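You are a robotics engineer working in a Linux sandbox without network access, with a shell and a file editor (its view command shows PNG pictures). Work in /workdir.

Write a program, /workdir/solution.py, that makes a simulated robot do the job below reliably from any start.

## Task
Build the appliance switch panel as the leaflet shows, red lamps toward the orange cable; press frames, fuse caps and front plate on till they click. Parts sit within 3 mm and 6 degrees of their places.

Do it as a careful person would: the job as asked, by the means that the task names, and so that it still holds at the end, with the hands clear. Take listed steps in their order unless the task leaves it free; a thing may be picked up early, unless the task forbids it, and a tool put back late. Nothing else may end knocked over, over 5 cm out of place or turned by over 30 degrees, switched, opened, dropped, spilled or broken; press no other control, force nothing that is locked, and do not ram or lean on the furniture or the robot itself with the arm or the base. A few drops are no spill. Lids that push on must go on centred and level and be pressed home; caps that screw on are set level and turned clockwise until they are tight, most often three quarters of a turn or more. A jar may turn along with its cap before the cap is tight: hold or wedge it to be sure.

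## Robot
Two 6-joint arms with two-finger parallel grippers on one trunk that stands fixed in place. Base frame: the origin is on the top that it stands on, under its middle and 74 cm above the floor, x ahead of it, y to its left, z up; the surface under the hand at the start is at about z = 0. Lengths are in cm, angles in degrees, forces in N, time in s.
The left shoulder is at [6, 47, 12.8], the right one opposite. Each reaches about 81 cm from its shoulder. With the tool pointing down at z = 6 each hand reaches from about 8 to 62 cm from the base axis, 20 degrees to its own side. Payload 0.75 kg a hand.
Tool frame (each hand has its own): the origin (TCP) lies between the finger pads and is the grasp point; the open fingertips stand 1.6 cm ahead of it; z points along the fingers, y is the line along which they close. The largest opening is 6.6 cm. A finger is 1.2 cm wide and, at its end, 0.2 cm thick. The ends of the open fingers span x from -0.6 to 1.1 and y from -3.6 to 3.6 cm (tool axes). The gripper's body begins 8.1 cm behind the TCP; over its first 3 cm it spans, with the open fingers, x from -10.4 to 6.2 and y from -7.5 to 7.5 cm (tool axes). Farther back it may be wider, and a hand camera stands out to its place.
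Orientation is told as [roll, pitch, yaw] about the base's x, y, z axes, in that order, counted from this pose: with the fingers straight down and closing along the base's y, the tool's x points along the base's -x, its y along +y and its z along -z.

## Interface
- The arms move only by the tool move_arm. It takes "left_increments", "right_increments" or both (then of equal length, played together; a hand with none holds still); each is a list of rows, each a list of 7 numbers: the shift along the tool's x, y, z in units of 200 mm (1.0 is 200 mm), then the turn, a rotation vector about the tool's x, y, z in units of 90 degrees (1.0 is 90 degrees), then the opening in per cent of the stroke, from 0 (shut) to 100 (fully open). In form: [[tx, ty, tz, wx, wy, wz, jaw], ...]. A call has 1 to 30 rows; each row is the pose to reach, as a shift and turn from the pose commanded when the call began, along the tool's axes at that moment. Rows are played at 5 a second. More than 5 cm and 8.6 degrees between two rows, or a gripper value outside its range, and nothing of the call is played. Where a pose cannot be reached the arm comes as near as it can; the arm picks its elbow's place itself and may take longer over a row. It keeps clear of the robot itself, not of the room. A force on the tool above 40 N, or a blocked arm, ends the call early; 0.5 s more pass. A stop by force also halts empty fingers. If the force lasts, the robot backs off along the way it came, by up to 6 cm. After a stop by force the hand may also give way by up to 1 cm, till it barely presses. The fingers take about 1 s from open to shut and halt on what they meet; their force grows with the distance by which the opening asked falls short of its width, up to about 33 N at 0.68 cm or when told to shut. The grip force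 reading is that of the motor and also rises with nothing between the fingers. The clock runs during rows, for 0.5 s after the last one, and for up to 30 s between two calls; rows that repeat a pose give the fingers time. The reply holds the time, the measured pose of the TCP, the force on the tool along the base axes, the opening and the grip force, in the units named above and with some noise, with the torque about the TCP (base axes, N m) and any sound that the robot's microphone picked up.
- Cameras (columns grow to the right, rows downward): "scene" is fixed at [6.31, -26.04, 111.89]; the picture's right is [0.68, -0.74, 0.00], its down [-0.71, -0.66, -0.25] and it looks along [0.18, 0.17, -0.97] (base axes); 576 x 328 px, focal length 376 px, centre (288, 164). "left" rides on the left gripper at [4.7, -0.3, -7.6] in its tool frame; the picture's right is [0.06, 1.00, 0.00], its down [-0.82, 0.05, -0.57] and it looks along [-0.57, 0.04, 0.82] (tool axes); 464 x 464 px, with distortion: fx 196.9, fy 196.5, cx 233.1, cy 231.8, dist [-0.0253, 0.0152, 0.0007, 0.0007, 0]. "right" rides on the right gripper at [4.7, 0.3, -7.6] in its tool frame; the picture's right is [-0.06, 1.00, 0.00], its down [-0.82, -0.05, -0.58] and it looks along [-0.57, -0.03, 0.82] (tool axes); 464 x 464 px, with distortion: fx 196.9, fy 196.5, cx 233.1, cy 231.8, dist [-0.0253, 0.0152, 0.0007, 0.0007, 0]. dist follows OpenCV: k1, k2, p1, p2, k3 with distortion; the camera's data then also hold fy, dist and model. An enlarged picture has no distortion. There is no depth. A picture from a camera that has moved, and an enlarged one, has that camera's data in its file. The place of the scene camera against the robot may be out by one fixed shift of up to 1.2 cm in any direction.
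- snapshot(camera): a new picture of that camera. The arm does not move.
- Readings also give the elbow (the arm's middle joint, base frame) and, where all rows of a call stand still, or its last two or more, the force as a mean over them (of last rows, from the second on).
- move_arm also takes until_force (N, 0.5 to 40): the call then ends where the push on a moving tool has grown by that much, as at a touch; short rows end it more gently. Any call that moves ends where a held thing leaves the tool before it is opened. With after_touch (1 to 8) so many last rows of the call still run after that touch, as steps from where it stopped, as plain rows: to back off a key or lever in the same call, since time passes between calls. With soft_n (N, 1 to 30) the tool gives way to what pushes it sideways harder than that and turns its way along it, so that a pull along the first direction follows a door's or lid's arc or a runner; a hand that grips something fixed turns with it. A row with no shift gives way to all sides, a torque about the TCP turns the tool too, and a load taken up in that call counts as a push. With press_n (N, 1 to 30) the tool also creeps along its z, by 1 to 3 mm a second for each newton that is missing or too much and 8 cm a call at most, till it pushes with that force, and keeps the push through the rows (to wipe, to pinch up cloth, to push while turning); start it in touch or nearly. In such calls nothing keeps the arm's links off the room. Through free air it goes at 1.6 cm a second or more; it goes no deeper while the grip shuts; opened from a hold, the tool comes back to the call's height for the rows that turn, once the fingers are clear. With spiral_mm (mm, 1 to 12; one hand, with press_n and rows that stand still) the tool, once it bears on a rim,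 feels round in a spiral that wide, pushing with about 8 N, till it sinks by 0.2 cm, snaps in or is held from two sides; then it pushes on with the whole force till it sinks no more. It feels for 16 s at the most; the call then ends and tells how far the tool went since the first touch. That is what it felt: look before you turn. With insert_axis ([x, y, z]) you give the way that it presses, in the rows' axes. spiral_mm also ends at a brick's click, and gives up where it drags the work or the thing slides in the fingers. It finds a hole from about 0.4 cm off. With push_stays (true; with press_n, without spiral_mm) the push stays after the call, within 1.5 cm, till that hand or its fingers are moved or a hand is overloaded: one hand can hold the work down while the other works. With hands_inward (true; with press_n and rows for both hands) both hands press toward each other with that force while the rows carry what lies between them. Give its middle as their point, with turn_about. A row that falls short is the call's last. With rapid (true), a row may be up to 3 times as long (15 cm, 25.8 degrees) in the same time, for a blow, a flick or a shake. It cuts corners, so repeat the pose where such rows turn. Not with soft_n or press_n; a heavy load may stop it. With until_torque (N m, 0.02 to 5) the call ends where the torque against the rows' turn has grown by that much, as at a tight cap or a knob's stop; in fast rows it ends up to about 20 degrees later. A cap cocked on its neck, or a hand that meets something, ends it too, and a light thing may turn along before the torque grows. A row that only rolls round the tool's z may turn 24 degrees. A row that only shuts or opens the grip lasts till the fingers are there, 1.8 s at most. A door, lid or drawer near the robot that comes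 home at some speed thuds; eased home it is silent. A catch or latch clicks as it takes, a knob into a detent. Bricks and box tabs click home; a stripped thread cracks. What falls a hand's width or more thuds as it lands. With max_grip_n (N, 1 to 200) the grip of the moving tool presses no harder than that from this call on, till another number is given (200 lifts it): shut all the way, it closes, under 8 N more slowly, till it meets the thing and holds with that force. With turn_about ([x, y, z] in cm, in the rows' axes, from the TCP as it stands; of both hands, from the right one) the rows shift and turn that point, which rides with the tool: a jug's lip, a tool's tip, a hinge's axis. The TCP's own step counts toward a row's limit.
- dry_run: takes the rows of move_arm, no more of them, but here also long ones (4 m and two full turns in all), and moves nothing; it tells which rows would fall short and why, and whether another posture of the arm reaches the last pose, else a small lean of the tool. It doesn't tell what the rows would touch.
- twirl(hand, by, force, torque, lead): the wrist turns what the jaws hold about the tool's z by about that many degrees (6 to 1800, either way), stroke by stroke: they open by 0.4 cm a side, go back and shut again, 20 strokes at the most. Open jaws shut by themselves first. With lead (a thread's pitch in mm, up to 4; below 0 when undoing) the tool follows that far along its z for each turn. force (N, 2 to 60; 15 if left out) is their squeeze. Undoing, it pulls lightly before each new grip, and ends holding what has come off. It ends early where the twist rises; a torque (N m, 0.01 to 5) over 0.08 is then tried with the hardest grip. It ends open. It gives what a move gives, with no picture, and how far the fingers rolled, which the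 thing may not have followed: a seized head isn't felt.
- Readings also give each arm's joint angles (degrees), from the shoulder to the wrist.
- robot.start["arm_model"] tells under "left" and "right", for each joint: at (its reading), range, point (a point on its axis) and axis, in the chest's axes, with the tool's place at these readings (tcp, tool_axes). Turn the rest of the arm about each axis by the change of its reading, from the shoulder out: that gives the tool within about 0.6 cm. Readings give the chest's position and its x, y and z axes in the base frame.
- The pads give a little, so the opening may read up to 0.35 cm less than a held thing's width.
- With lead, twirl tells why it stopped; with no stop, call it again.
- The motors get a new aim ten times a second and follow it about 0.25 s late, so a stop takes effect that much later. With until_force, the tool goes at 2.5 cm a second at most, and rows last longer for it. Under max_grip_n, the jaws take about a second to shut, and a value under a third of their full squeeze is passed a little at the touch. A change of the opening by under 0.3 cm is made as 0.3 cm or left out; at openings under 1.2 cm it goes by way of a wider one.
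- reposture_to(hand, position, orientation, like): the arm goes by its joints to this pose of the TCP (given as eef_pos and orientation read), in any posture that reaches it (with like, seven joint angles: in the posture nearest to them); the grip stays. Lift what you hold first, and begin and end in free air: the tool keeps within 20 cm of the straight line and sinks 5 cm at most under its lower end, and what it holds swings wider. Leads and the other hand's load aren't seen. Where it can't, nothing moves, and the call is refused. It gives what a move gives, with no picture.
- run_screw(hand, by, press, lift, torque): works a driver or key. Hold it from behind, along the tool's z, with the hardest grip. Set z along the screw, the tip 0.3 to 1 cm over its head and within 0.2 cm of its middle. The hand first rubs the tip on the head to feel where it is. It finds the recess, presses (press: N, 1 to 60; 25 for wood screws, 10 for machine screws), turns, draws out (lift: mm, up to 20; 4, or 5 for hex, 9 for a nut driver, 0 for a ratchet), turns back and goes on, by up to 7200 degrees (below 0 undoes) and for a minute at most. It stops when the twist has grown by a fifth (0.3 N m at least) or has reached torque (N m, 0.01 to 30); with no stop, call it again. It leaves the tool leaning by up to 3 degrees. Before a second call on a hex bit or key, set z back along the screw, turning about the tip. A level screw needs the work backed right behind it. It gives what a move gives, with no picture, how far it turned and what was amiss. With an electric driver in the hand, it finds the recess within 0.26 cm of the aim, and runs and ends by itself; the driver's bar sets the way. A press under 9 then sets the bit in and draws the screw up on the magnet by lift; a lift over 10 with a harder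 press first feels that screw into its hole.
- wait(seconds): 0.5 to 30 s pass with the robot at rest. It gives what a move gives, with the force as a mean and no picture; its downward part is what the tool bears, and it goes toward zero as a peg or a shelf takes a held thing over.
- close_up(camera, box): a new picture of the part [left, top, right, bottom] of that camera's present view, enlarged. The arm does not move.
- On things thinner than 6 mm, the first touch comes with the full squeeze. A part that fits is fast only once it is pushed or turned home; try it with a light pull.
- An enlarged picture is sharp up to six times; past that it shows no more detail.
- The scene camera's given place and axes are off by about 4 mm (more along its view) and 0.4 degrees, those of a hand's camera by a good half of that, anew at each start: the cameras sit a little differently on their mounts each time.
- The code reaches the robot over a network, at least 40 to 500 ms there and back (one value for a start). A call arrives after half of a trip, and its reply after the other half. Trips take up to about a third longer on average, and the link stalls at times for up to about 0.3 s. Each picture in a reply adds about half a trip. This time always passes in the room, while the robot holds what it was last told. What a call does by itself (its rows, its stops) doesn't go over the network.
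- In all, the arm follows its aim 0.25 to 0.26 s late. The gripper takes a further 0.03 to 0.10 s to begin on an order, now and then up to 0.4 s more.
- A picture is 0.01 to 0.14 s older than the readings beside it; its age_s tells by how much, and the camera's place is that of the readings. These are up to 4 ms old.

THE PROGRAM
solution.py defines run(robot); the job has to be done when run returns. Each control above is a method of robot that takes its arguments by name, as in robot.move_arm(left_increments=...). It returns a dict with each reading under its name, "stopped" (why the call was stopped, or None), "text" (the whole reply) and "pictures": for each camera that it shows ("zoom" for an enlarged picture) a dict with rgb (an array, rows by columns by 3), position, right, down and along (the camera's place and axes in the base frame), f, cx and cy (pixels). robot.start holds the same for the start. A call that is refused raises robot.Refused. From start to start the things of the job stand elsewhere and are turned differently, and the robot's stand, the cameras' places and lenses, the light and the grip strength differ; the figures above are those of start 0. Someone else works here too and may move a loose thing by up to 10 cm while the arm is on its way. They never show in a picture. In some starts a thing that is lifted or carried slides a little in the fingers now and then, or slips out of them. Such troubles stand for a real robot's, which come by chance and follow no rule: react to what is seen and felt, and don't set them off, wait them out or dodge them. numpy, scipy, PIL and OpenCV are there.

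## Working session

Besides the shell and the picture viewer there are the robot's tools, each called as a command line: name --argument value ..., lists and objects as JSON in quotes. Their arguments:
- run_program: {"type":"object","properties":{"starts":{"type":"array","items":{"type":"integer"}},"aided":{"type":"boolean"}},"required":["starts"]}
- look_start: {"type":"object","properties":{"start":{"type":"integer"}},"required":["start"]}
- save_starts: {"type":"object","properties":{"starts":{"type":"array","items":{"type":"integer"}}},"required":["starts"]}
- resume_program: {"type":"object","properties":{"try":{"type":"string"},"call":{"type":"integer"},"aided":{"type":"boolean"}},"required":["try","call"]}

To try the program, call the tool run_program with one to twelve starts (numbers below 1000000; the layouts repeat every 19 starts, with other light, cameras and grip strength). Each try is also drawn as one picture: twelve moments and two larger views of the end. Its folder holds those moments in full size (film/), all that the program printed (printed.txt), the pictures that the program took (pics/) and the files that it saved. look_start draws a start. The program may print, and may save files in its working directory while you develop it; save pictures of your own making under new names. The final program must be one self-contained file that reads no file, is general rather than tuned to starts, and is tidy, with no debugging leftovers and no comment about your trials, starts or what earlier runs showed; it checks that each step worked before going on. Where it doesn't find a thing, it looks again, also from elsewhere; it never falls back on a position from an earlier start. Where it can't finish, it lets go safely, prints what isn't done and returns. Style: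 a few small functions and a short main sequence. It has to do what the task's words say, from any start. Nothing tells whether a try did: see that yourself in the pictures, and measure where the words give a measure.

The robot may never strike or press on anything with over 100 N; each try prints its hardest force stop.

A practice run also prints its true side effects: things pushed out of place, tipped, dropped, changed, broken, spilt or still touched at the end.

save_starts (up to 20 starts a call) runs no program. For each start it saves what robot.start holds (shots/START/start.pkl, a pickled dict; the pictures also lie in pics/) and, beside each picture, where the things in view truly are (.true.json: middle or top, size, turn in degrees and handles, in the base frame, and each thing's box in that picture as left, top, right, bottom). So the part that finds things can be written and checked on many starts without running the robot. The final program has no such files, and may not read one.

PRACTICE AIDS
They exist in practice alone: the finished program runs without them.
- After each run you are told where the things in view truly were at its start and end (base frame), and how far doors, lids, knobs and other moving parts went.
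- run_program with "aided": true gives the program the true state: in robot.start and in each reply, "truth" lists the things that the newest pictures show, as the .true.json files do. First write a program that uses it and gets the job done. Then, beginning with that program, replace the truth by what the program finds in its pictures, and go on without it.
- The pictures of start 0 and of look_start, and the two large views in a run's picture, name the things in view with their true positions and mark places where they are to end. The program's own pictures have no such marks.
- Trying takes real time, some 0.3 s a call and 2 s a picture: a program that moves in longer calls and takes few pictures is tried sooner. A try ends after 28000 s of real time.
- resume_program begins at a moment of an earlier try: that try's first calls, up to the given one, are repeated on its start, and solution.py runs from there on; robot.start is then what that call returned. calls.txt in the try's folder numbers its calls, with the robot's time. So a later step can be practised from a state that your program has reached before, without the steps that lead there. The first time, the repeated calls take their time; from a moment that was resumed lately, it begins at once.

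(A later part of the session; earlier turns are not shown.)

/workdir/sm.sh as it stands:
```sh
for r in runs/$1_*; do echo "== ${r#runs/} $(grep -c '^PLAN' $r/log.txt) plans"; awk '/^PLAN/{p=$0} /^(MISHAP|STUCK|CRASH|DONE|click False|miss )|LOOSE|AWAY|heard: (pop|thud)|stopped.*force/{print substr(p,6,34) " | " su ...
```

run_program --starts '[46,48,49,50,51,52,53,54,55,56,57,58]'

```text
start 46: the program ran to its end; ended at 1083 s after 779 calls; force stops 0; side effects: none; picture: runs/030_start46/film.png
truly, at the start (base frame, cm): fridge switch module middle [26.6, 30.4, 3.1], turned -80.0 degrees; fuse module middle [33.5, -18.5, 3.3], turned -149.0 degrees; cartridge fuse middle [23.0, -15.1, 2.5], turned -90.0 degrees; hood switch module middle [19.9, 11.5, 3.1], turned -60.0 degrees; fuse module middle [31.2, -36.6, 3.3], turned 115.0 degrees; cartridge fuse middle [23.0, -22.3, 2.5], turned -90.0 degrees; washer switch module middle [16.5, 26.8, 1.2], turned 167.0 degrees; fuse module middle [34.3, -25.2, 3.3], turned -92.0 degrees; cartridge fuse middle [23.0, -18.7, 2.5], turned -90.0 degrees; hob switch module middle [19.7, 1.0, 3.1], turned 58.0 degrees; fuse module middle [33.9, -30.8, 3.3], turned -95.0 degrees; cartridge fuse middle [23.0, -25.9, 2.5], turned -90.0 degrees; grid frame middle [45.5, 22.0, 2.3], turned -90.0 degrees; grid frame middle [36.7, 22.0, 2.3], turned -90.0 degrees; fuse cap middle [27.7, -14.0, 2.1], turned -90.0 degrees; fuse cap middle [27.7, -19.2, 2.1], turned -90.0 degrees
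truly, at the end (base frame, cm): fridge switch module middle [36.7, 4.8, 6.9], turned -90.0 degrees; fuse module middle [30.7, 4.8, 7.1], turned 90.0 degrees; hood switch module middle [36.7, 2.3, 6.9], turned -90.0 degrees; fuse module middle [30.7, -2.9, 7.1], turned 90.0 degrees; washer switch module middle [36.7, -0.3, 6.9], turned -90.0 degrees; fuse module middle [30.7, 2.3, 7.1], turned 90.0 degrees; hob switch module middle [36.7, -2.9, 6.9], turned -90.0 degrees; fuse module middle [30.7, -0.3, 7.1], turned -90.0 degrees; grid frame middle [30.7, 1.0, 6.9], turned -90.0 degrees; grid frame middle [36.7, 1.0, 6.9], turned 90.0 degrees; fuse cap middle [30.7, 4.8, 9.6], turned 168.0 degrees; fuse cap middle [30.7, 2.3, 9.6], turned 165.0 degrees; fuse cap middle [30.7, -0.3, 9.6], turned 39.0 degrees; fuse cap middle [30.7, -2.9, 9.6], turned 60.0 degrees; front plate middle [33.7, 1.0, 7.2], turned -90.0 degrees

start 48: the program ran to its end; ended at 850 s after 510 calls; force stops 1, the hardest at 40 N; side effects: none; picture: runs/030_start48/film.png
truly, at the start (base frame, cm): fridge switch module middle [29.2, 33.8, 3.1], turned -165.0 degrees; fuse module middle [42.1, -31.2, 3.3], turned -42.0 degrees; cartridge fuse middle [23.0, -25.1, 2.5], turned -90.0 degrees; hood switch module middle [21.4, 20.2, 3.1], turned 83.0 degrees; fuse module middle [35.1, -30.9, 3.3], turned -99.0 degrees; cartridge fuse middle [23.0, -32.3, 2.5], turned -90.0 degrees; washer switch module middle [14.5, -14.9, 1.9], turned -13.0 degrees; fuse module middle [33.9, -23.4, 3.3], turned -177.0 degrees; cartridge fuse middle [23.0, -28.7, 2.5], turned -90.0 degrees; hob switch module middle [15.7, 30.0, 1.2], turned 148.0 degrees; fuse module middle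 [34.5, -38.1, 3.3], turned 9.0 degrees; cartridge fuse middle [23.0, -35.9, 2.5], turned -90.0 degrees; grid frame middle [45.5, 12.0, 2.3], turned -90.0 degrees; grid frame middle [36.7, 12.0, 2.3], turned -90.0 degrees; fuse cap middle [27.7, -24.0, 2.1], turned -90.0 degrees; fuse cap middle [27.7, -29.2, 2.1], turned -90.0 degrees
truly, at the end (base frame, cm): fridge switch module middle [36.5, -5.1, 6.9], turned -90.0 degrees; fuse module middle [42.1, -31.2, 3.3], turned -42.0 degrees; hood switch module middle [36.5, -7.7, 6.9], turned -90.0 degrees; fuse module middle [35.1, -30.9, 3.3], turned -99.0 degrees; washer switch module middle [36.5, -10.3, 6.9], turned -90.0 degrees; fuse module middle [33.9, -23.4, 3.3], turned -177.0 degrees; hob switch module middle [12.8, 4.4, 1.9], turned -148.0 degrees; fuse module middle [34.5, -38.1, 3.3], turned 9.0 degrees; grid frame middle [30.5, -9.0, 6.9], turned -90.0 degrees; grid frame middle [36.5, -9.0, 6.9], turned -90.0 degrees; fuse cap middle [27.7, -24.0, 2.1], turned -90.0 degrees; fuse cap middle [27.7, -29.2, 2.1], turned -90.0 degrees; fuse cap middle [27.7, -34.4, 2.1], turned -90.0 degrees; fuse cap middle [27.7, -39.6, 2.1], turned -90.0 degrees; front plate middle [45.5, -42.5, 3.9], turned -90.0 degrees

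start 49: the program ran to its end; ended at 918 s after 667 calls; force stops 0; side effects: none; picture: runs/030_start49/film.png
truly, at the start (base frame, cm): fridge switch module middle [15.7, 0.4, 1.9], turned -18.0 degrees; fuse module middle [34.3, -24.0, 3.3], turned -86.0 degrees; cartridge fuse middle [23.0, -25.1, 2.5], turned -90.0 degrees; hood switch module middle [26.5, 9.1, 3.1], turned -130.0 degrees; fuse module middle [43.7, -31.4, 3.3], turned -117.0 degrees; cartridge fuse middle [23.0, -32.3, 2.5], turned -90.0 degrees; washer switch module middle [16.1, 11.9, 1.9], turned 166.0 degrees; fuse module middle [30.5, -49.9, 3.3], turned 69.0 degrees; cartridge fuse middle [23.0, -28.7, 2.5], turned -90.0 degrees; hob switch module middle [17.6, 27.2, 2.4], turned 84.0 degrees; fuse module middle [34.1, -43.0, 3.3], turned -95.0 degrees; cartridge fuse middle [23.0, -35.9, 2.5], turned -90.0 degrees; grid frame middle [45.5, 12.0, 2.3], turned -90.0 degrees; grid frame middle [36.7, 12.0, 2.3], turned -90.0 degrees; fuse cap middle [27.7, -24.0, 2.1], turned -90.0 degrees; fuse cap middle [27.7, -29.2, 2.1], turned -90.0 degrees
truly, at the end (base frame, cm): fridge switch module middle [36.6, -5.4, 6.9], turned -90.0 degrees; fuse module middle [30.7, -5.4, 7.1], turned -90.0 degrees; hood switch module middle [36.7, -8.0, 6.9], turned -91.0 degrees; fuse module middle [30.6, -8.0, 7.1], turned -91.0 degrees; washer switch module middle [36.7, -10.5, 6.9], turned -91.0 degrees; fuse module middle [30.6, -13.0, 7.1], turned 90.0 degrees; hob switch module middle [36.6, -13.1, 6.9], turned -91.0 degrees; fuse module middle [30.6, -10.5, 7.1], turned 90.0 degrees; grid frame middle [30.6, -9.2, 6.9], turned -90.0 degrees; grid frame middle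 [36.6, -9.2, 6.9], turned -90.0 degrees; fuse cap middle [30.7, -5.4, 9.6], turned 46.0 degrees; fuse cap middle [30.6, -8.0, 9.6], turned 163.0 degrees; fuse cap middle [30.6, -10.5, 9.6], turned -115.0 degrees; fuse cap middle [30.6, -13.0, 9.6], turned 44.0 degrees; front plate middle [33.6, -9.2, 7.2], turned 90.0 degrees; switch box middle [34.6, -9.2, 4.3], turned -90.0 degrees

start 50: the program ran to its end; ended at 1132 s after 773 calls; force stops 0; side effects: none; picture: runs/030_start50/film.png
truly, at the start (base frame, cm): fridge switch module middle [22.8, 40.1, 3.1], turned -1.0 degrees; fuse module middle [32.5, -14.2, 3.3], turned 32.0 degrees; cartridge fuse middle [23.0, -15.1, 2.5], turned -90.0 degrees; hood switch module middle [28.0, 40.0, 3.1], turned 11.0 degrees; fuse module middle [33.9, -19.6, 3.3], turned -89.0 degrees; cartridge fuse middle [23.0, -22.3, 2.5], turned -90.0 degrees; washer switch module middle [16.0, 17.0, 2.3], turned -96.0 degrees; fuse module middle [30.3, -38.1, 3.3], turned 21.0 degrees; cartridge fuse middle [23.0, -18.7, 2.5], turned -90.0 degrees; hob switch module middle [17.2, 30.4, 2.4], turned -73.0 degrees; fuse module middle [33.8, -24.3, 3.3], turned -69.0 degrees; cartridge fuse middle [23.0, -25.9, 2.5], turned -90.0 degrees; grid frame middle [45.5, 22.0, 2.3], turned -90.0 degrees; grid frame middle [36.7, 22.0, 2.3], turned -90.0 degrees; fuse cap middle [27.7, -14.0, 2.1], turned -90.0 degrees; fuse cap middle [27.7, -19.2, 2.1], turned -90.0 degrees
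truly, at the end (base frame, cm): fridge switch module middle [36.0, 4.9, 6.9], turned -89.0 degrees; fuse module middle [30.1, 4.8, 7.1], turned -88.0 degrees; cartridge fuse middle [30.0, 4.8, 8.8], turned 27.0 degrees; hood switch module middle [36.2, 2.4, 6.9], turned -89.0 degrees; fuse module middle [30.1, 2.2, 7.1], turned 91.0 degrees; washer switch module middle [36.2, -0.1, 6.9], turned -89.0 degrees; fuse module middle [30.3, -2.8, 7.1], turned 91.0 degrees; hob switch module middle [36.3, -2.7, 6.9], turned -88.0 degrees; fuse module middle [30.2, -0.3, 7.1], turned 92.0 degrees; grid frame middle [30.2, 1.0, 6.9], turned -88.0 degrees; grid frame middle [36.2, 1.2, 6.9], turned 92.0 degrees; fuse cap middle [30.1, 4.8, 9.6], turned 171.0 degrees; fuse cap middle [30.1, 2.2, 9.6], turned 42.0 degrees; fuse cap middle [30.2, -0.3, 9.6], turned 178.0 degrees; fuse cap middle [30.3, -2.8, 9.6], turned 57.0 degrees; front plate middle [33.2, 1.1, 7.2], turned 91.0 degrees

start 51: the program ran to its end; ended at 1336 s after 876 calls; force stops 0; side effects: none; picture: runs/030_start51/film.png
truly, at the start (base frame, cm): fridge switch module middle [20.0, 32.7, 3.1], turned -72.0 degrees; fuse module middle [34.3, -14.0, 3.3], turned -86.0 degrees; cartridge fuse middle [23.0, -15.1, 2.5], turned -90.0 degrees; hood switch module middle [23.7, 24.7, 3.1], turned -94.0 degrees; fuse module middle [33.9, -19.6, 3.3], turned -89.0 degrees; cartridge fuse middle [23.0, -22.3, 2.5], turned -90.0 degrees; washer switch module middle [13.1, -3.6, 1.9], turned -15.0 degrees; fuse module middle [34.3, -25.2, 3.3], turned -92.0 degrees; cartridge fuse middle [23.0, -18.7, 2.5], turned -90.0 degrees; hob switch module middle [16.8, 17.9, 2.3],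 turned -100.0 degrees; fuse module middle [31.8, -34.5, 3.3], turned -160.0 degrees; cartridge fuse middle [23.0, -25.9, 2.5], turned -90.0 degrees; grid frame middle [45.5, 22.0, 2.3], turned -90.0 degrees; grid frame middle [36.7, 22.0, 2.3], turned -90.0 degrees; fuse cap middle [27.7, -14.0, 2.1], turned -90.0 degrees; fuse cap middle [27.7, -19.2, 2.1], turned -90.0 degrees
truly, at the end (base frame, cm): fridge switch module middle [33.0, 6.9, 6.9], turned -78.0 degrees; fuse module middle [27.1, 5.6, 7.1], turned 102.0 degrees; hood switch module middle [33.5, 4.4, 6.9], turned -78.0 degrees; fuse module middle [27.7, 3.1, 7.1], turned 102.0 degrees; washer switch module middle [34.1, 1.9, 6.9], turned -78.0 degrees; fuse module middle [28.3, 0.6, 7.1], turned 102.0 degrees; hob switch module middle [34.6, -0.6, 6.9], turned -78.0 degrees; fuse module middle [28.8, -1.9, 7.1], turned -78.0 degrees; grid frame middle [28.0, 1.9, 6.9], turned -78.0 degrees; grid frame middle [33.8, 3.1, 6.9], turned 102.0 degrees; fuse cap middle [27.1, 5.6, 9.6], turned 29.0 degrees; fuse cap middle [27.7, 3.1, 9.6], turned 57.0 degrees; fuse cap middle [28.3, 0.6, 9.6], turned 55.0 degrees; fuse cap middle [28.8, -1.9, 9.6], turned 72.0 degrees; front plate middle [40.8, 0.1, 5.6], turned 87.0 degrees

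start 52: the program ran to its end; ended at 1017 s after 747 calls; force stops 0; side effects: none; picture: runs/030_start52/film.png
truly, at the start (base frame, cm): fridge switch module middle [16.0, 22.9, 1.9], turned 111.0 degrees; fuse module middle [34.3, -14.0, 3.3], turned -86.0 degrees; cartridge fuse middle [23.0, -15.1, 2.5], turned -90.0 degrees; hood switch module middle [23.2, 33.0, 3.1], turned -159.0 degrees; fuse module middle [33.9, -19.6, 3.3], turned -89.0 degrees; cartridge fuse middle [23.0, -22.3, 2.5], turned -90.0 degrees; washer switch module middle [28.3, 24.5, 3.1], turned 154.0 degrees; fuse module middle [34.3, -25.2, 3.3], turned -92.0 degrees; cartridge fuse middle [23.0, -18.7, 2.5], turned -90.0 degrees; hob switch module middle [16.2, 7.8, 1.9], turned 101.0 degrees; fuse module middle [49.0, -22.1, 3.3], turned -82.0 degrees; cartridge fuse middle [23.0, -25.9, 2.5], turned -90.0 degrees; grid frame middle [45.5, 22.0, 2.3], turned -90.0 degrees; grid frame middle [36.7, 22.0, 2.3], turned -90.0 degrees; fuse cap middle [26.2, -12.2, 2.1], turned 2.0 degrees; fuse cap middle [27.7, -19.2, 2.1], turned -90.0 degrees
truly, at the end (base frame, cm): fridge switch module middle [36.7, 4.1, 6.9], turned -90.0 degrees; fuse module middle [30.7, 4.1, 7.1], turned 90.0 degrees; hood switch module middle [36.7, 1.6, 6.9], turned -90.0 degrees; fuse module middle [30.6, 1.5, 7.1], turned 90.0 degrees; washer switch module middle [36.7, -1.0, 6.9], turned -90.0 degrees; fuse module middle [30.6, -1.0, 7.1], turned 90.0 degrees; hob switch module middle [36.7, -3.5, 6.9], turned -90.0 degrees; fuse module middle [30.7, -3.6, 7.1], turned 90.0 degrees; grid frame middle [30.7, 0.3, 6.9], turned -90.0 degrees; grid frame middle [36.7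, 0.3, 6.9], turned 90.0 degrees; fuse cap middle [30.7, 4.1, 9.6], turned -51.0 degrees; fuse cap middle [30.6, 1.5, 9.6], turned 166.0 degrees; fuse cap middle [30.6, -1.0, 9.6], turned 47.0 degrees; fuse cap middle [30.7, -3.6, 9.6], turned -150.0 degrees; front plate middle [33.7, 0.3, 7.2], turned -90.0 degrees

start 53: the program ran to its end; ended at 1097 s after 736 calls; force stops 0; side effects: none; picture: runs/030_start53/film.png
truly, at the start (base frame, cm): fridge switch module middle [16.7, 3.8, 1.9], turned 12.0 degrees; fuse module middle [30.5, -31.3, 3.3], turned 37.0 degrees; cartridge fuse middle [23.0, -10.1, 2.5], turned -90.0 degrees; hood switch module middle [26.4, 22.2, 3.1], turned 88.0 degrees; fuse module middle [35.2, -11.8, 3.3], turned 88.0 degrees; cartridge fuse middle [23.0, -17.3, 2.5], turned -90.0 degrees; washer switch module middle [15.8, 31.5, 1.9], turned -116.0 degrees; fuse module middle [34.3, -20.2, 3.3], turned -92.0 degrees; cartridge fuse middle [23.0, -13.7, 2.5], turned -90.0 degrees; hob switch module middle [16.4, 22.6, 1.9], turned 157.0 degrees; fuse module middle [33.9, -25.8, 3.3], turned -95.0 degrees; cartridge fuse middle [23.0, -20.9, 2.5], turned -90.0 degrees; grid frame middle [45.5, 27.0, 2.3], turned -90.0 degrees; grid frame middle [36.7, 27.0, 2.3], turned -90.0 degrees; fuse cap middle [27.7, -9.0, 2.1], turned -90.0 degrees; fuse cap middle [27.7, -14.2, 2.1], turned -90.0 degrees
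truly, at the end (base frame, cm): fridge switch module middle [36.5, 9.9, 6.9], turned -90.0 degrees; fuse module middle [30.5, 2.3, 7.1], turned -90.0 degrees; hood switch module middle [36.5, 7.4, 6.9], turned -90.0 degrees; fuse module middle [30.6, 9.9, 7.1], turned 89.0 degrees; washer switch module middle [36.6, 4.8, 6.9], turned -90.0 degrees; fuse module middle [30.5, 7.4, 7.1], turned 89.0 degrees; hob switch module middle [36.6, 2.3, 6.9], turned -90.0 degrees; fuse module middle [30.5, 4.8, 7.1], turned 90.0 degrees; grid frame middle [30.5, 6.1, 6.9], turned 90.0 degrees; grid frame middle [36.5, 6.1, 6.9], turned -90.0 degrees; fuse cap middle [30.6, 9.9, 9.6], turned -133.0 degrees; fuse cap middle [30.5, 7.4, 9.6], turned 164.0 degrees; fuse cap middle [30.5, 4.8, 9.6], turned 167.0 degrees; fuse cap middle [30.5, 2.3, 9.6], turned 28.0 degrees; front plate middle [33.5, 6.1, 7.2], turned -91.0 degrees; switch box middle [34.5, 6.1, 4.3], turned -90.0 degrees

start 54: the program ran to its end; ended at 1198 s after 731 calls; force stops 0; side effects: none; picture: runs/030_start54/film.png
truly, at the start (base frame, cm): fridge switch module middle [15.4, -6.9, 1.2], turned 29.0 degrees; fuse module middle [45.8, -21.8, 3.3], turned 80.0 degrees; cartridge fuse middle [23.0, -15.1, 2.5], turned -90.0 degrees; hood switch module middle [16.9, 34.3, 1.9], turned 78.0 degrees; fuse module middle [39.8, -21.4, 3.3], turned 0.0 degrees; cartridge fuse middle [23.0, -22.3, 2.5], turned -90.0 degrees; washer switch module middle [15.7, 9.9, 1.2], turned -35.0 degrees; fuse module middle [34.8, -28.5, 3.3], turned -2.0 degrees; cartridge fuse middle [23.0, -18.7, 2.5], turned -90.0 degrees; hob switch module middle [17.7, 26.9, 2.4], turned -90.0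 degrees; fuse module middle [31.1, -37.5, 3.3], turned -158.0 degrees; cartridge fuse middle [23.0, -25.9, 2.5], turned -90.0 degrees; grid frame middle [45.5, 22.0, 2.3], turned -90.0 degrees; grid frame middle [36.7, 22.0, 2.3], turned -90.0 degrees; fuse cap middle [27.7, -14.0, 2.1], turned -90.0 degrees; fuse cap middle [27.7, -19.2, 2.1], turned -90.0 degrees
truly, at the end (base frame, cm): fridge switch module middle [36.4, 5.3, 6.9], turned -90.0 degrees; fuse module middle [30.4, 2.6, 7.1], turned 91.0 degrees; hood switch module middle [36.5, 2.8, 6.9], turned -89.0 degrees; fuse module middle [30.4, 5.2, 7.1], turned -89.0 degrees; washer switch module middle [36.5, 0.3, 6.9], turned -89.0 degrees; fuse module middle [30.5, 0.1, 7.1], turned 91.0 degrees; hob switch module middle [36.6, -2.3, 6.9], turned -89.0 degrees; fuse module middle [30.5, -2.5, 7.1], turned -89.0 degrees; grid frame middle [30.5, 1.4, 6.9], turned -89.0 degrees; grid frame middle [36.5, 1.6, 6.9], turned 91.0 degrees; fuse cap middle [30.4, 5.2, 9.6], turned 167.0 degrees; fuse cap middle [30.4, 2.6, 9.6], turned 24.0 degrees; fuse cap middle [30.5, 0.1, 9.6], turned 48.0 degrees; fuse cap middle [30.5, -2.5, 9.6], turned -63.0 degrees; front plate middle [33.5, 1.5, 7.2], turned -89.0 degrees

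start 55: the program ran to its end; ended at 1076 s after 717 calls; force stops 0; side effects: none; picture: runs/030_start55/film.png
truly, at the start (base frame, cm): fridge switch module middle [16.3, 11.7, 1.9], turned -144.0 degrees; fuse module middle [34.3, -24.0, 3.3], turned -86.0 degrees; cartridge fuse middle [23.0, -25.1, 2.5], turned -90.0 degrees; hood switch module middle [26.7, 28.0, 3.1], turned -35.0 degrees; fuse module middle [35.1, -33.8, 3.3], turned 11.0 degrees; cartridge fuse middle [23.0, -32.3, 2.5], turned -90.0 degrees; washer switch module middle [29.7, 14.0, 3.1], turned 11.0 degrees; fuse module middle [33.5, -48.7, 3.3], turned -87.0 degrees; cartridge fuse middle [23.0, -28.7, 2.5], turned -90.0 degrees; hob switch module middle [15.9, -2.8, 1.2], turned -55.0 degrees; fuse module middle [32.6, -42.3, 3.3], turned 44.0 degrees; cartridge fuse middle [23.0, -35.9, 2.5], turned -90.0 degrees; grid frame middle [45.5, 12.0, 2.3], turned -90.0 degrees; grid frame middle [36.7, 12.0, 2.3], turned -90.0 degrees; fuse cap middle [27.7, -24.0, 2.1], turned -90.0 degrees; fuse cap middle [27.7, -29.2, 2.1], turned -90.0 degrees
truly, at the end (base frame, cm): fridge switch module middle [36.6, -5.6, 6.9], turned -90.0 degrees; fuse module middle [30.6, -5.6, 7.1], turned -90.0 degrees; cartridge fuse middle [30.6, -5.6, 8.8], turned 128.0 degrees; hood switch module middle [36.6, -8.0, 6.9], turned -90.0 degrees; fuse module middle [30.6, -8.1, 7.1], turned 90.0 degrees; washer switch module middle [36.7, -10.7, 6.9], turned -90.0 degrees; fuse module middle [30.6, -13.2, 7.1], turned -90.0 degrees; hob switch module middle [36.6, -13.2, 6.9], turned -90.0 degrees; fuse module middle [30.6, -10.6, 7.1], turned 90.0 degrees; grid frame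 middle [30.6, -9.4, 6.9], turned -90.0 degrees; grid frame middle [36.6, -9.3, 6.9], turned -90.0 degrees; fuse cap middle [30.6, -5.6, 9.6], turned 117.0 degrees; fuse cap middle [30.6, -8.1, 9.6], turned 102.0 degrees; fuse cap middle [30.6, -10.6, 9.6], turned -105.0 degrees; fuse cap middle [30.6, -13.2, 9.6], turned 23.0 degrees; front plate middle [33.6, -9.4, 7.2], turned 90.0 degrees

start 56: the program ran to its end; ended at 1102 s after 734 calls; force stops 1, the hardest at 40 N; side effects: none; picture: runs/030_start56/film.png
truly, at the start (base frame, cm): fridge switch module middle [15.0, -0.3, 1.9], turned -164.0 degrees; fuse module middle [36.4, -24.6, 3.3], turned -118.0 degrees; cartridge fuse middle [23.0, -25.1, 2.5], turned -90.0 degrees; hood switch module middle [30.0, 30.0, 3.1], turned -11.0 degrees; fuse module middle [33.9, -29.6, 3.3], turned -89.0 degrees; cartridge fuse middle [23.0, -32.3, 2.5], turned -90.0 degrees; washer switch module middle [21.7, 6.8, 3.1], turned 74.0 degrees; fuse module middle [34.3, -35.2, 3.3], turned -92.0 degrees; cartridge fuse middle [23.0, -28.7, 2.5], turned -90.0 degrees; hob switch module middle [14.6, 25.7, 1.2], turned 17.0 degrees; fuse module middle [31.4, -44.7, 3.3], turned -31.0 degrees; cartridge fuse middle [23.0, -35.9, 2.5], turned -90.0 degrees; grid frame middle [45.5, 12.0, 2.3], turned -90.0 degrees; grid frame middle [36.7, 12.0, 2.3], turned -90.0 degrees; fuse cap middle [27.7, -24.0, 2.1], turned -90.0 degrees; fuse cap middle [27.7, -29.2, 2.1], turned -90.0 degrees
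truly, at the end (base frame, cm): fridge switch module middle [36.6, -4.9, 6.9], turned -90.0 degrees; fuse module middle [30.6, -4.8, 7.1], turned -90.0 degrees; hood switch module middle [36.6, -7.4, 6.9], turned -90.0 degrees; fuse module middle [30.7, -7.3, 7.1], turned -90.0 degrees; washer switch module middle [36.6, -9.9, 6.9], turned -90.0 degrees; fuse module middle [30.6, -10.0, 7.1], turned -90.0 degrees; hob switch module middle [36.6, -12.4, 6.9], turned -90.0 degrees; fuse module middle [30.7, -12.5, 7.1], turned 90.0 degrees; grid frame middle [30.6, -8.6, 6.9], turned 90.0 degrees; fuse cap middle [30.6, -4.8, 9.6], turned 27.0 degrees; fuse cap middle [30.7, -7.3, 9.6], turned 164.0 degrees; fuse cap middle [30.6, -10.0, 9.6], turned 40.0 degrees; fuse cap middle [30.7, -12.5, 9.6], turned 19.0 degrees; front plate middle [33.6, -8.6, 7.2], turned 90.0 degrees; switch box middle [34.6, -8.6, 4.3], turned -90.0 degrees; switch kit board middle [35.5, -9.0, 2.1], turned -90.0 degrees

start 57: the program ran to its end; ended at 945 s after 685 calls; force stops 0; side effects: none; picture: runs/030_start57/film.png
truly, at the start (base frame, cm): fridge switch module middle [24.0, 22.5, 3.1], turned -33.0 degrees; fuse module middle [34.3, -24.0, 3.3], turned -86.0 degrees; cartridge fuse middle [23.0, -25.1, 2.5], turned -90.0 degrees; hood switch module middle [28.0, 5.9, 3.1], turned -122.0 degrees; fuse module middle [31.2, -49.8, 3.3], turned -121.0 degrees; cartridge fuse middle [23.0, -32.3, 2.5], turned -90.0 degrees; washer switch module middle [14.9, -5.2, 1.9], turned 76.0 degrees; fuse module middle [34.5, -29.1, 3.3], turned -72.0 degrees; hob switch module middle [21.6, 33.1, 3.1], turned 55.0 degrees; fuse module middle [47.5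, -32.2, 3.3], turned 89.0 degrees; cartridge fuse middle [23.0, -35.9, 2.5], turned -90.0 degrees; grid frame middle [45.5, 12.0, 2.3], turned -90.0 degrees; grid frame middle [36.7, 12.0, 2.3], turned -90.0 degrees; fuse cap middle [27.7, -24.0, 2.1], turned -90.0 degrees; fuse cap middle [27.7, -29.2, 2.1], turned -90.0 degrees; fuse cap middle [27.7, -34.4, 2.1], turned -90.0 degrees
truly, at the end (base frame, cm): fridge switch module middle [36.6, -5.6, 6.9], turned -89.0 degrees; fuse module middle [30.7, -5.7, 7.1], turned -90.0 degrees; hood switch module middle [36.7, -8.2, 6.9], turned -89.0 degrees; fuse module middle [30.7, -13.3, 7.1], turned -90.0 degrees; washer switch module middle [36.7, -10.7, 6.9], turned -89.0 degrees; fuse module middle [30.7, -8.2, 7.1], turned -90.0 degrees; hob switch module middle [36.7, -13.3, 6.9], turned -89.0 degrees; fuse module middle [30.7, -10.8, 7.1], turned 90.0 degrees; grid frame middle [30.7, -9.5, 6.9], turned -90.0 degrees; grid frame middle [36.7, -9.4, 6.9], turned -89.0 degrees; fuse cap middle [30.7, -5.7, 9.6], turned 87.0 degrees; fuse cap middle [30.7, -8.2, 9.6], turned -124.0 degrees; fuse cap middle [30.7, -10.8, 9.6], turned -134.0 degrees; fuse cap middle [30.7, -13.3, 9.6], turned -161.0 degrees; front plate middle [33.7, -9.5, 7.2], turned 90.0 degrees; switch box middle [34.7, -9.4, 4.3], turned -89.0 degrees

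start 58: the program ran to its end; ended at 1295 s after 734 calls; force stops 0; side effects: none; picture: runs/030_start58/film.png
truly, at the start (base frame, cm): fridge switch module middle [14.1, -5.8, 1.9], turned 131.0 degrees; fuse module middle [34.3, -14.0, 3.3], turned -86.0 degrees; hood switch module middle [24.8, 28.1, 3.1], turned -105.0 degrees; fuse module middle [33.6, -25.5, 3.3], turned -49.0 degrees; cartridge fuse middle [23.0, -22.3, 2.5], turned -90.0 degrees; washer switch module middle [22.9, 17.2, 3.1], turned -27.0 degrees; fuse module middle [44.0, -22.5, 3.3], turned 93.0 degrees; cartridge fuse middle [23.0, -18.7, 2.5], turned -90.0 degrees; hob switch module middle [29.4, 41.9, 3.1], turned 30.0 degrees; fuse module middle [33.5, -36.6, 3.3], turned -65.0 degrees; cartridge fuse middle [23.0, -25.9, 2.5], turned -90.0 degrees; grid frame middle [45.5, 22.0, 2.3], turned -90.0 degrees; grid frame middle [36.7, 22.0, 2.3], turned -90.0 degrees; fuse cap middle [27.7, -14.0, 2.1], turned -90.0 degrees; fuse cap middle [27.7, -19.2, 2.1], turned -90.0 degrees; fuse cap middle [27.7, -24.4, 2.1], turned -90.0 degrees
truly, at the end (base frame, cm): fridge switch module middle [35.9, 2.5, 6.9], turned -91.0 degrees; fuse module middle [29.8, 2.6, 7.1], turned -91.0 degrees; hood switch module middle [35.8, 0.0, 6.9], turned -91.0 degrees; fuse module middle [29.7, -2.5, 7.1], turned -91.0 degrees; washer switch module middle [35.8, -2.6, 6.9], turned -91.0 degrees; fuse module middle [29.8, 0.0, 7.1], turned 89.0 degrees; hob switch module middle [35.7, -5.1, 6.9], turned -91.0 degrees; fuse module middle [29.8, -5.0, 7.1], turned -91.0 degrees; grid frame middle [29.8, -1.2, 6.9], turned -91.0 degrees; grid frame middle [35.8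, -1.3, 6.9], turned 89.0 degrees; fuse cap middle [29.8, 2.6, 9.6], turned -147.0 degrees; fuse cap middle [29.8, 0.0, 9.6], turned 158.0 degrees; fuse cap middle [29.7, -2.5, 9.6], turned 43.0 degrees; fuse cap middle [29.8, -5.0, 9.6], turned -130.0 degrees; front plate middle [32.8, -1.3, 7.2], turned 89.0 degrees
```

```bash
cd /workdir && ls && wc -l src/* && sh sm.sh 030 | grep -v -e LOOSE -e AWAY | head -150
```

```text
__pycache__
build.py
dev.py
dims.py
exp.py
fake.py
final.py
flow.py
harness.py
held.py
mg.py
mont.py
nv.py
old
pics
pk.py
pm.py
pr.py
rb.py
resume.txt
runs
shots
slides.py
sm.sh
solution.py
src
start0
stiff.py
truth.pkl
truth_all.txt
   94 src/a_geom.py
   58 src/b_models.py
  205 src/c_vision.py
  222 src/d_arm.py
  144 src/e_spot.py
  230 src/f_world.py
   57 src/g_grips.py
  101 src/h_plan.py
  284 src/i_job.py
   28 src/j_main.py
 1423 total
== 030_start46 23 plans
black switch at x 3, y -1.27 in th | MISHAP it does not go in
fuse module at x -3, y -1.27 in th | MISHAP it is not where it was seen
plate at x 0, y 0 in the box [ 46. | DONE
== 030_start48 18 plans
yellow switch at x 3, y -3.81 in t | MISHAP the fingers did not close on it
yellow switch at x 3, y -3.81 in t | MISHAP it is not where it was seen
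yellow switch at x 3, y -3.81 in t | MISHAP it has moved
yellow switch at x 3, y -3.81 in t | miss [0.33 0.7 0.62]
yellow switch at x 3, y -3.81 in t | MISHAP the fingers do not get round it
yellow switch at x 3, y -3.81 in t | MISHAP it is not where it was seen
yellow switch at x 3, y -3.81 in t | [407] move_arm 679.5 | right hand out of reach, approached as far as the arm can: row 3 (row 3: joint 2 at its end (1 is at the shoulder); short by
yellow switch at x 3, y -3.81 in t | MISHAP the arm was stopped on its way
yellow switch at x 3, y -3.81 in t | MISHAP it is not where it was seen
yellow switch at x 3, y -3.81 in t | MISHAP it is not where it was seen
yellow switch at x 3, y -3.81 in t | MISHAP it is not where it was seen
yellow switch at x 3, y -3.81 in t | MISHAP it is not where it was seen
yellow switch at x 3, y -3.81 in t | MISHAP it is not where it was seen
yellow switch at x 3, y -3.81 in t | MISHAP it is not where it was seen
yellow switch at x 3, y -3.81 in t | STUCK yellow switch at x 3, y -3.81 in the box it failed too often
== 030_start49 22 plans
plate at x 0, y 0 in the box [ 44. | DONE
== 030_start50 24 plans
plate at x 0, y 0 in the box [ 46. | MISHAP it has moved
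plate at x 0, y 0 in the box [ 40. | MISHAP it is not where it was seen
plate at x 0, y 0 in the box [ 46. | DONE
== 030_start51 21 plans
plate at x 0, y 0 in the box [ 45. | MISHAP it slipped out of the fingers
plate at x 0, y 0 in the box [ 45. | STUCK plate at x 0, y 0 in the box no part for it could be found and reached
== 030_start52 21 plans
black switch at x 3, y -1.27 in th | MISHAP it does not go in
plate at x 0, y 0 in the box [ 45. | DONE
== 030_start53 20 plans
plate at x 0, y 0 in the box [ 45. | DONE
== 030_start54 21 plans
plate at x 0, y 0 in the box [ 45. | DONE
== 030_start55 23 plans
blue switch at x 3, y 3.81 in the | MISHAP it is not where it was seen
plate at x 0, y 0 in the box [ 45. | DONE
== 030_start56 21 plans
cap at x -3, y 3.81 in the box [ 2 | [563] move_arm 847.6 | stops so far: 1, the hardest at 40 N / stopped in row 2 (right hand): the force on the tool passed its limit at 40 N (the re
cap at x -3, y 3.81 in the box [ 2 | click False [0.14 0.21 0.37]
plate at x 0, y 0 in the box [ 44. | DONE
== 030_start57 22 plans
blue switch at x 3, y 3.81 in the | MISHAP it is not where it was seen
plate at x 0, y 0 in the box [ 45. | DONE
== 030_start58 22 plans
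green switch at x 3, y 1.27 in the | MISHAP it is not where it was seen
black switch at x 3, y -1.27 in th | MISHAP it does not go in
plate at x 0, y 0 in the box [ 45. | DONE
```

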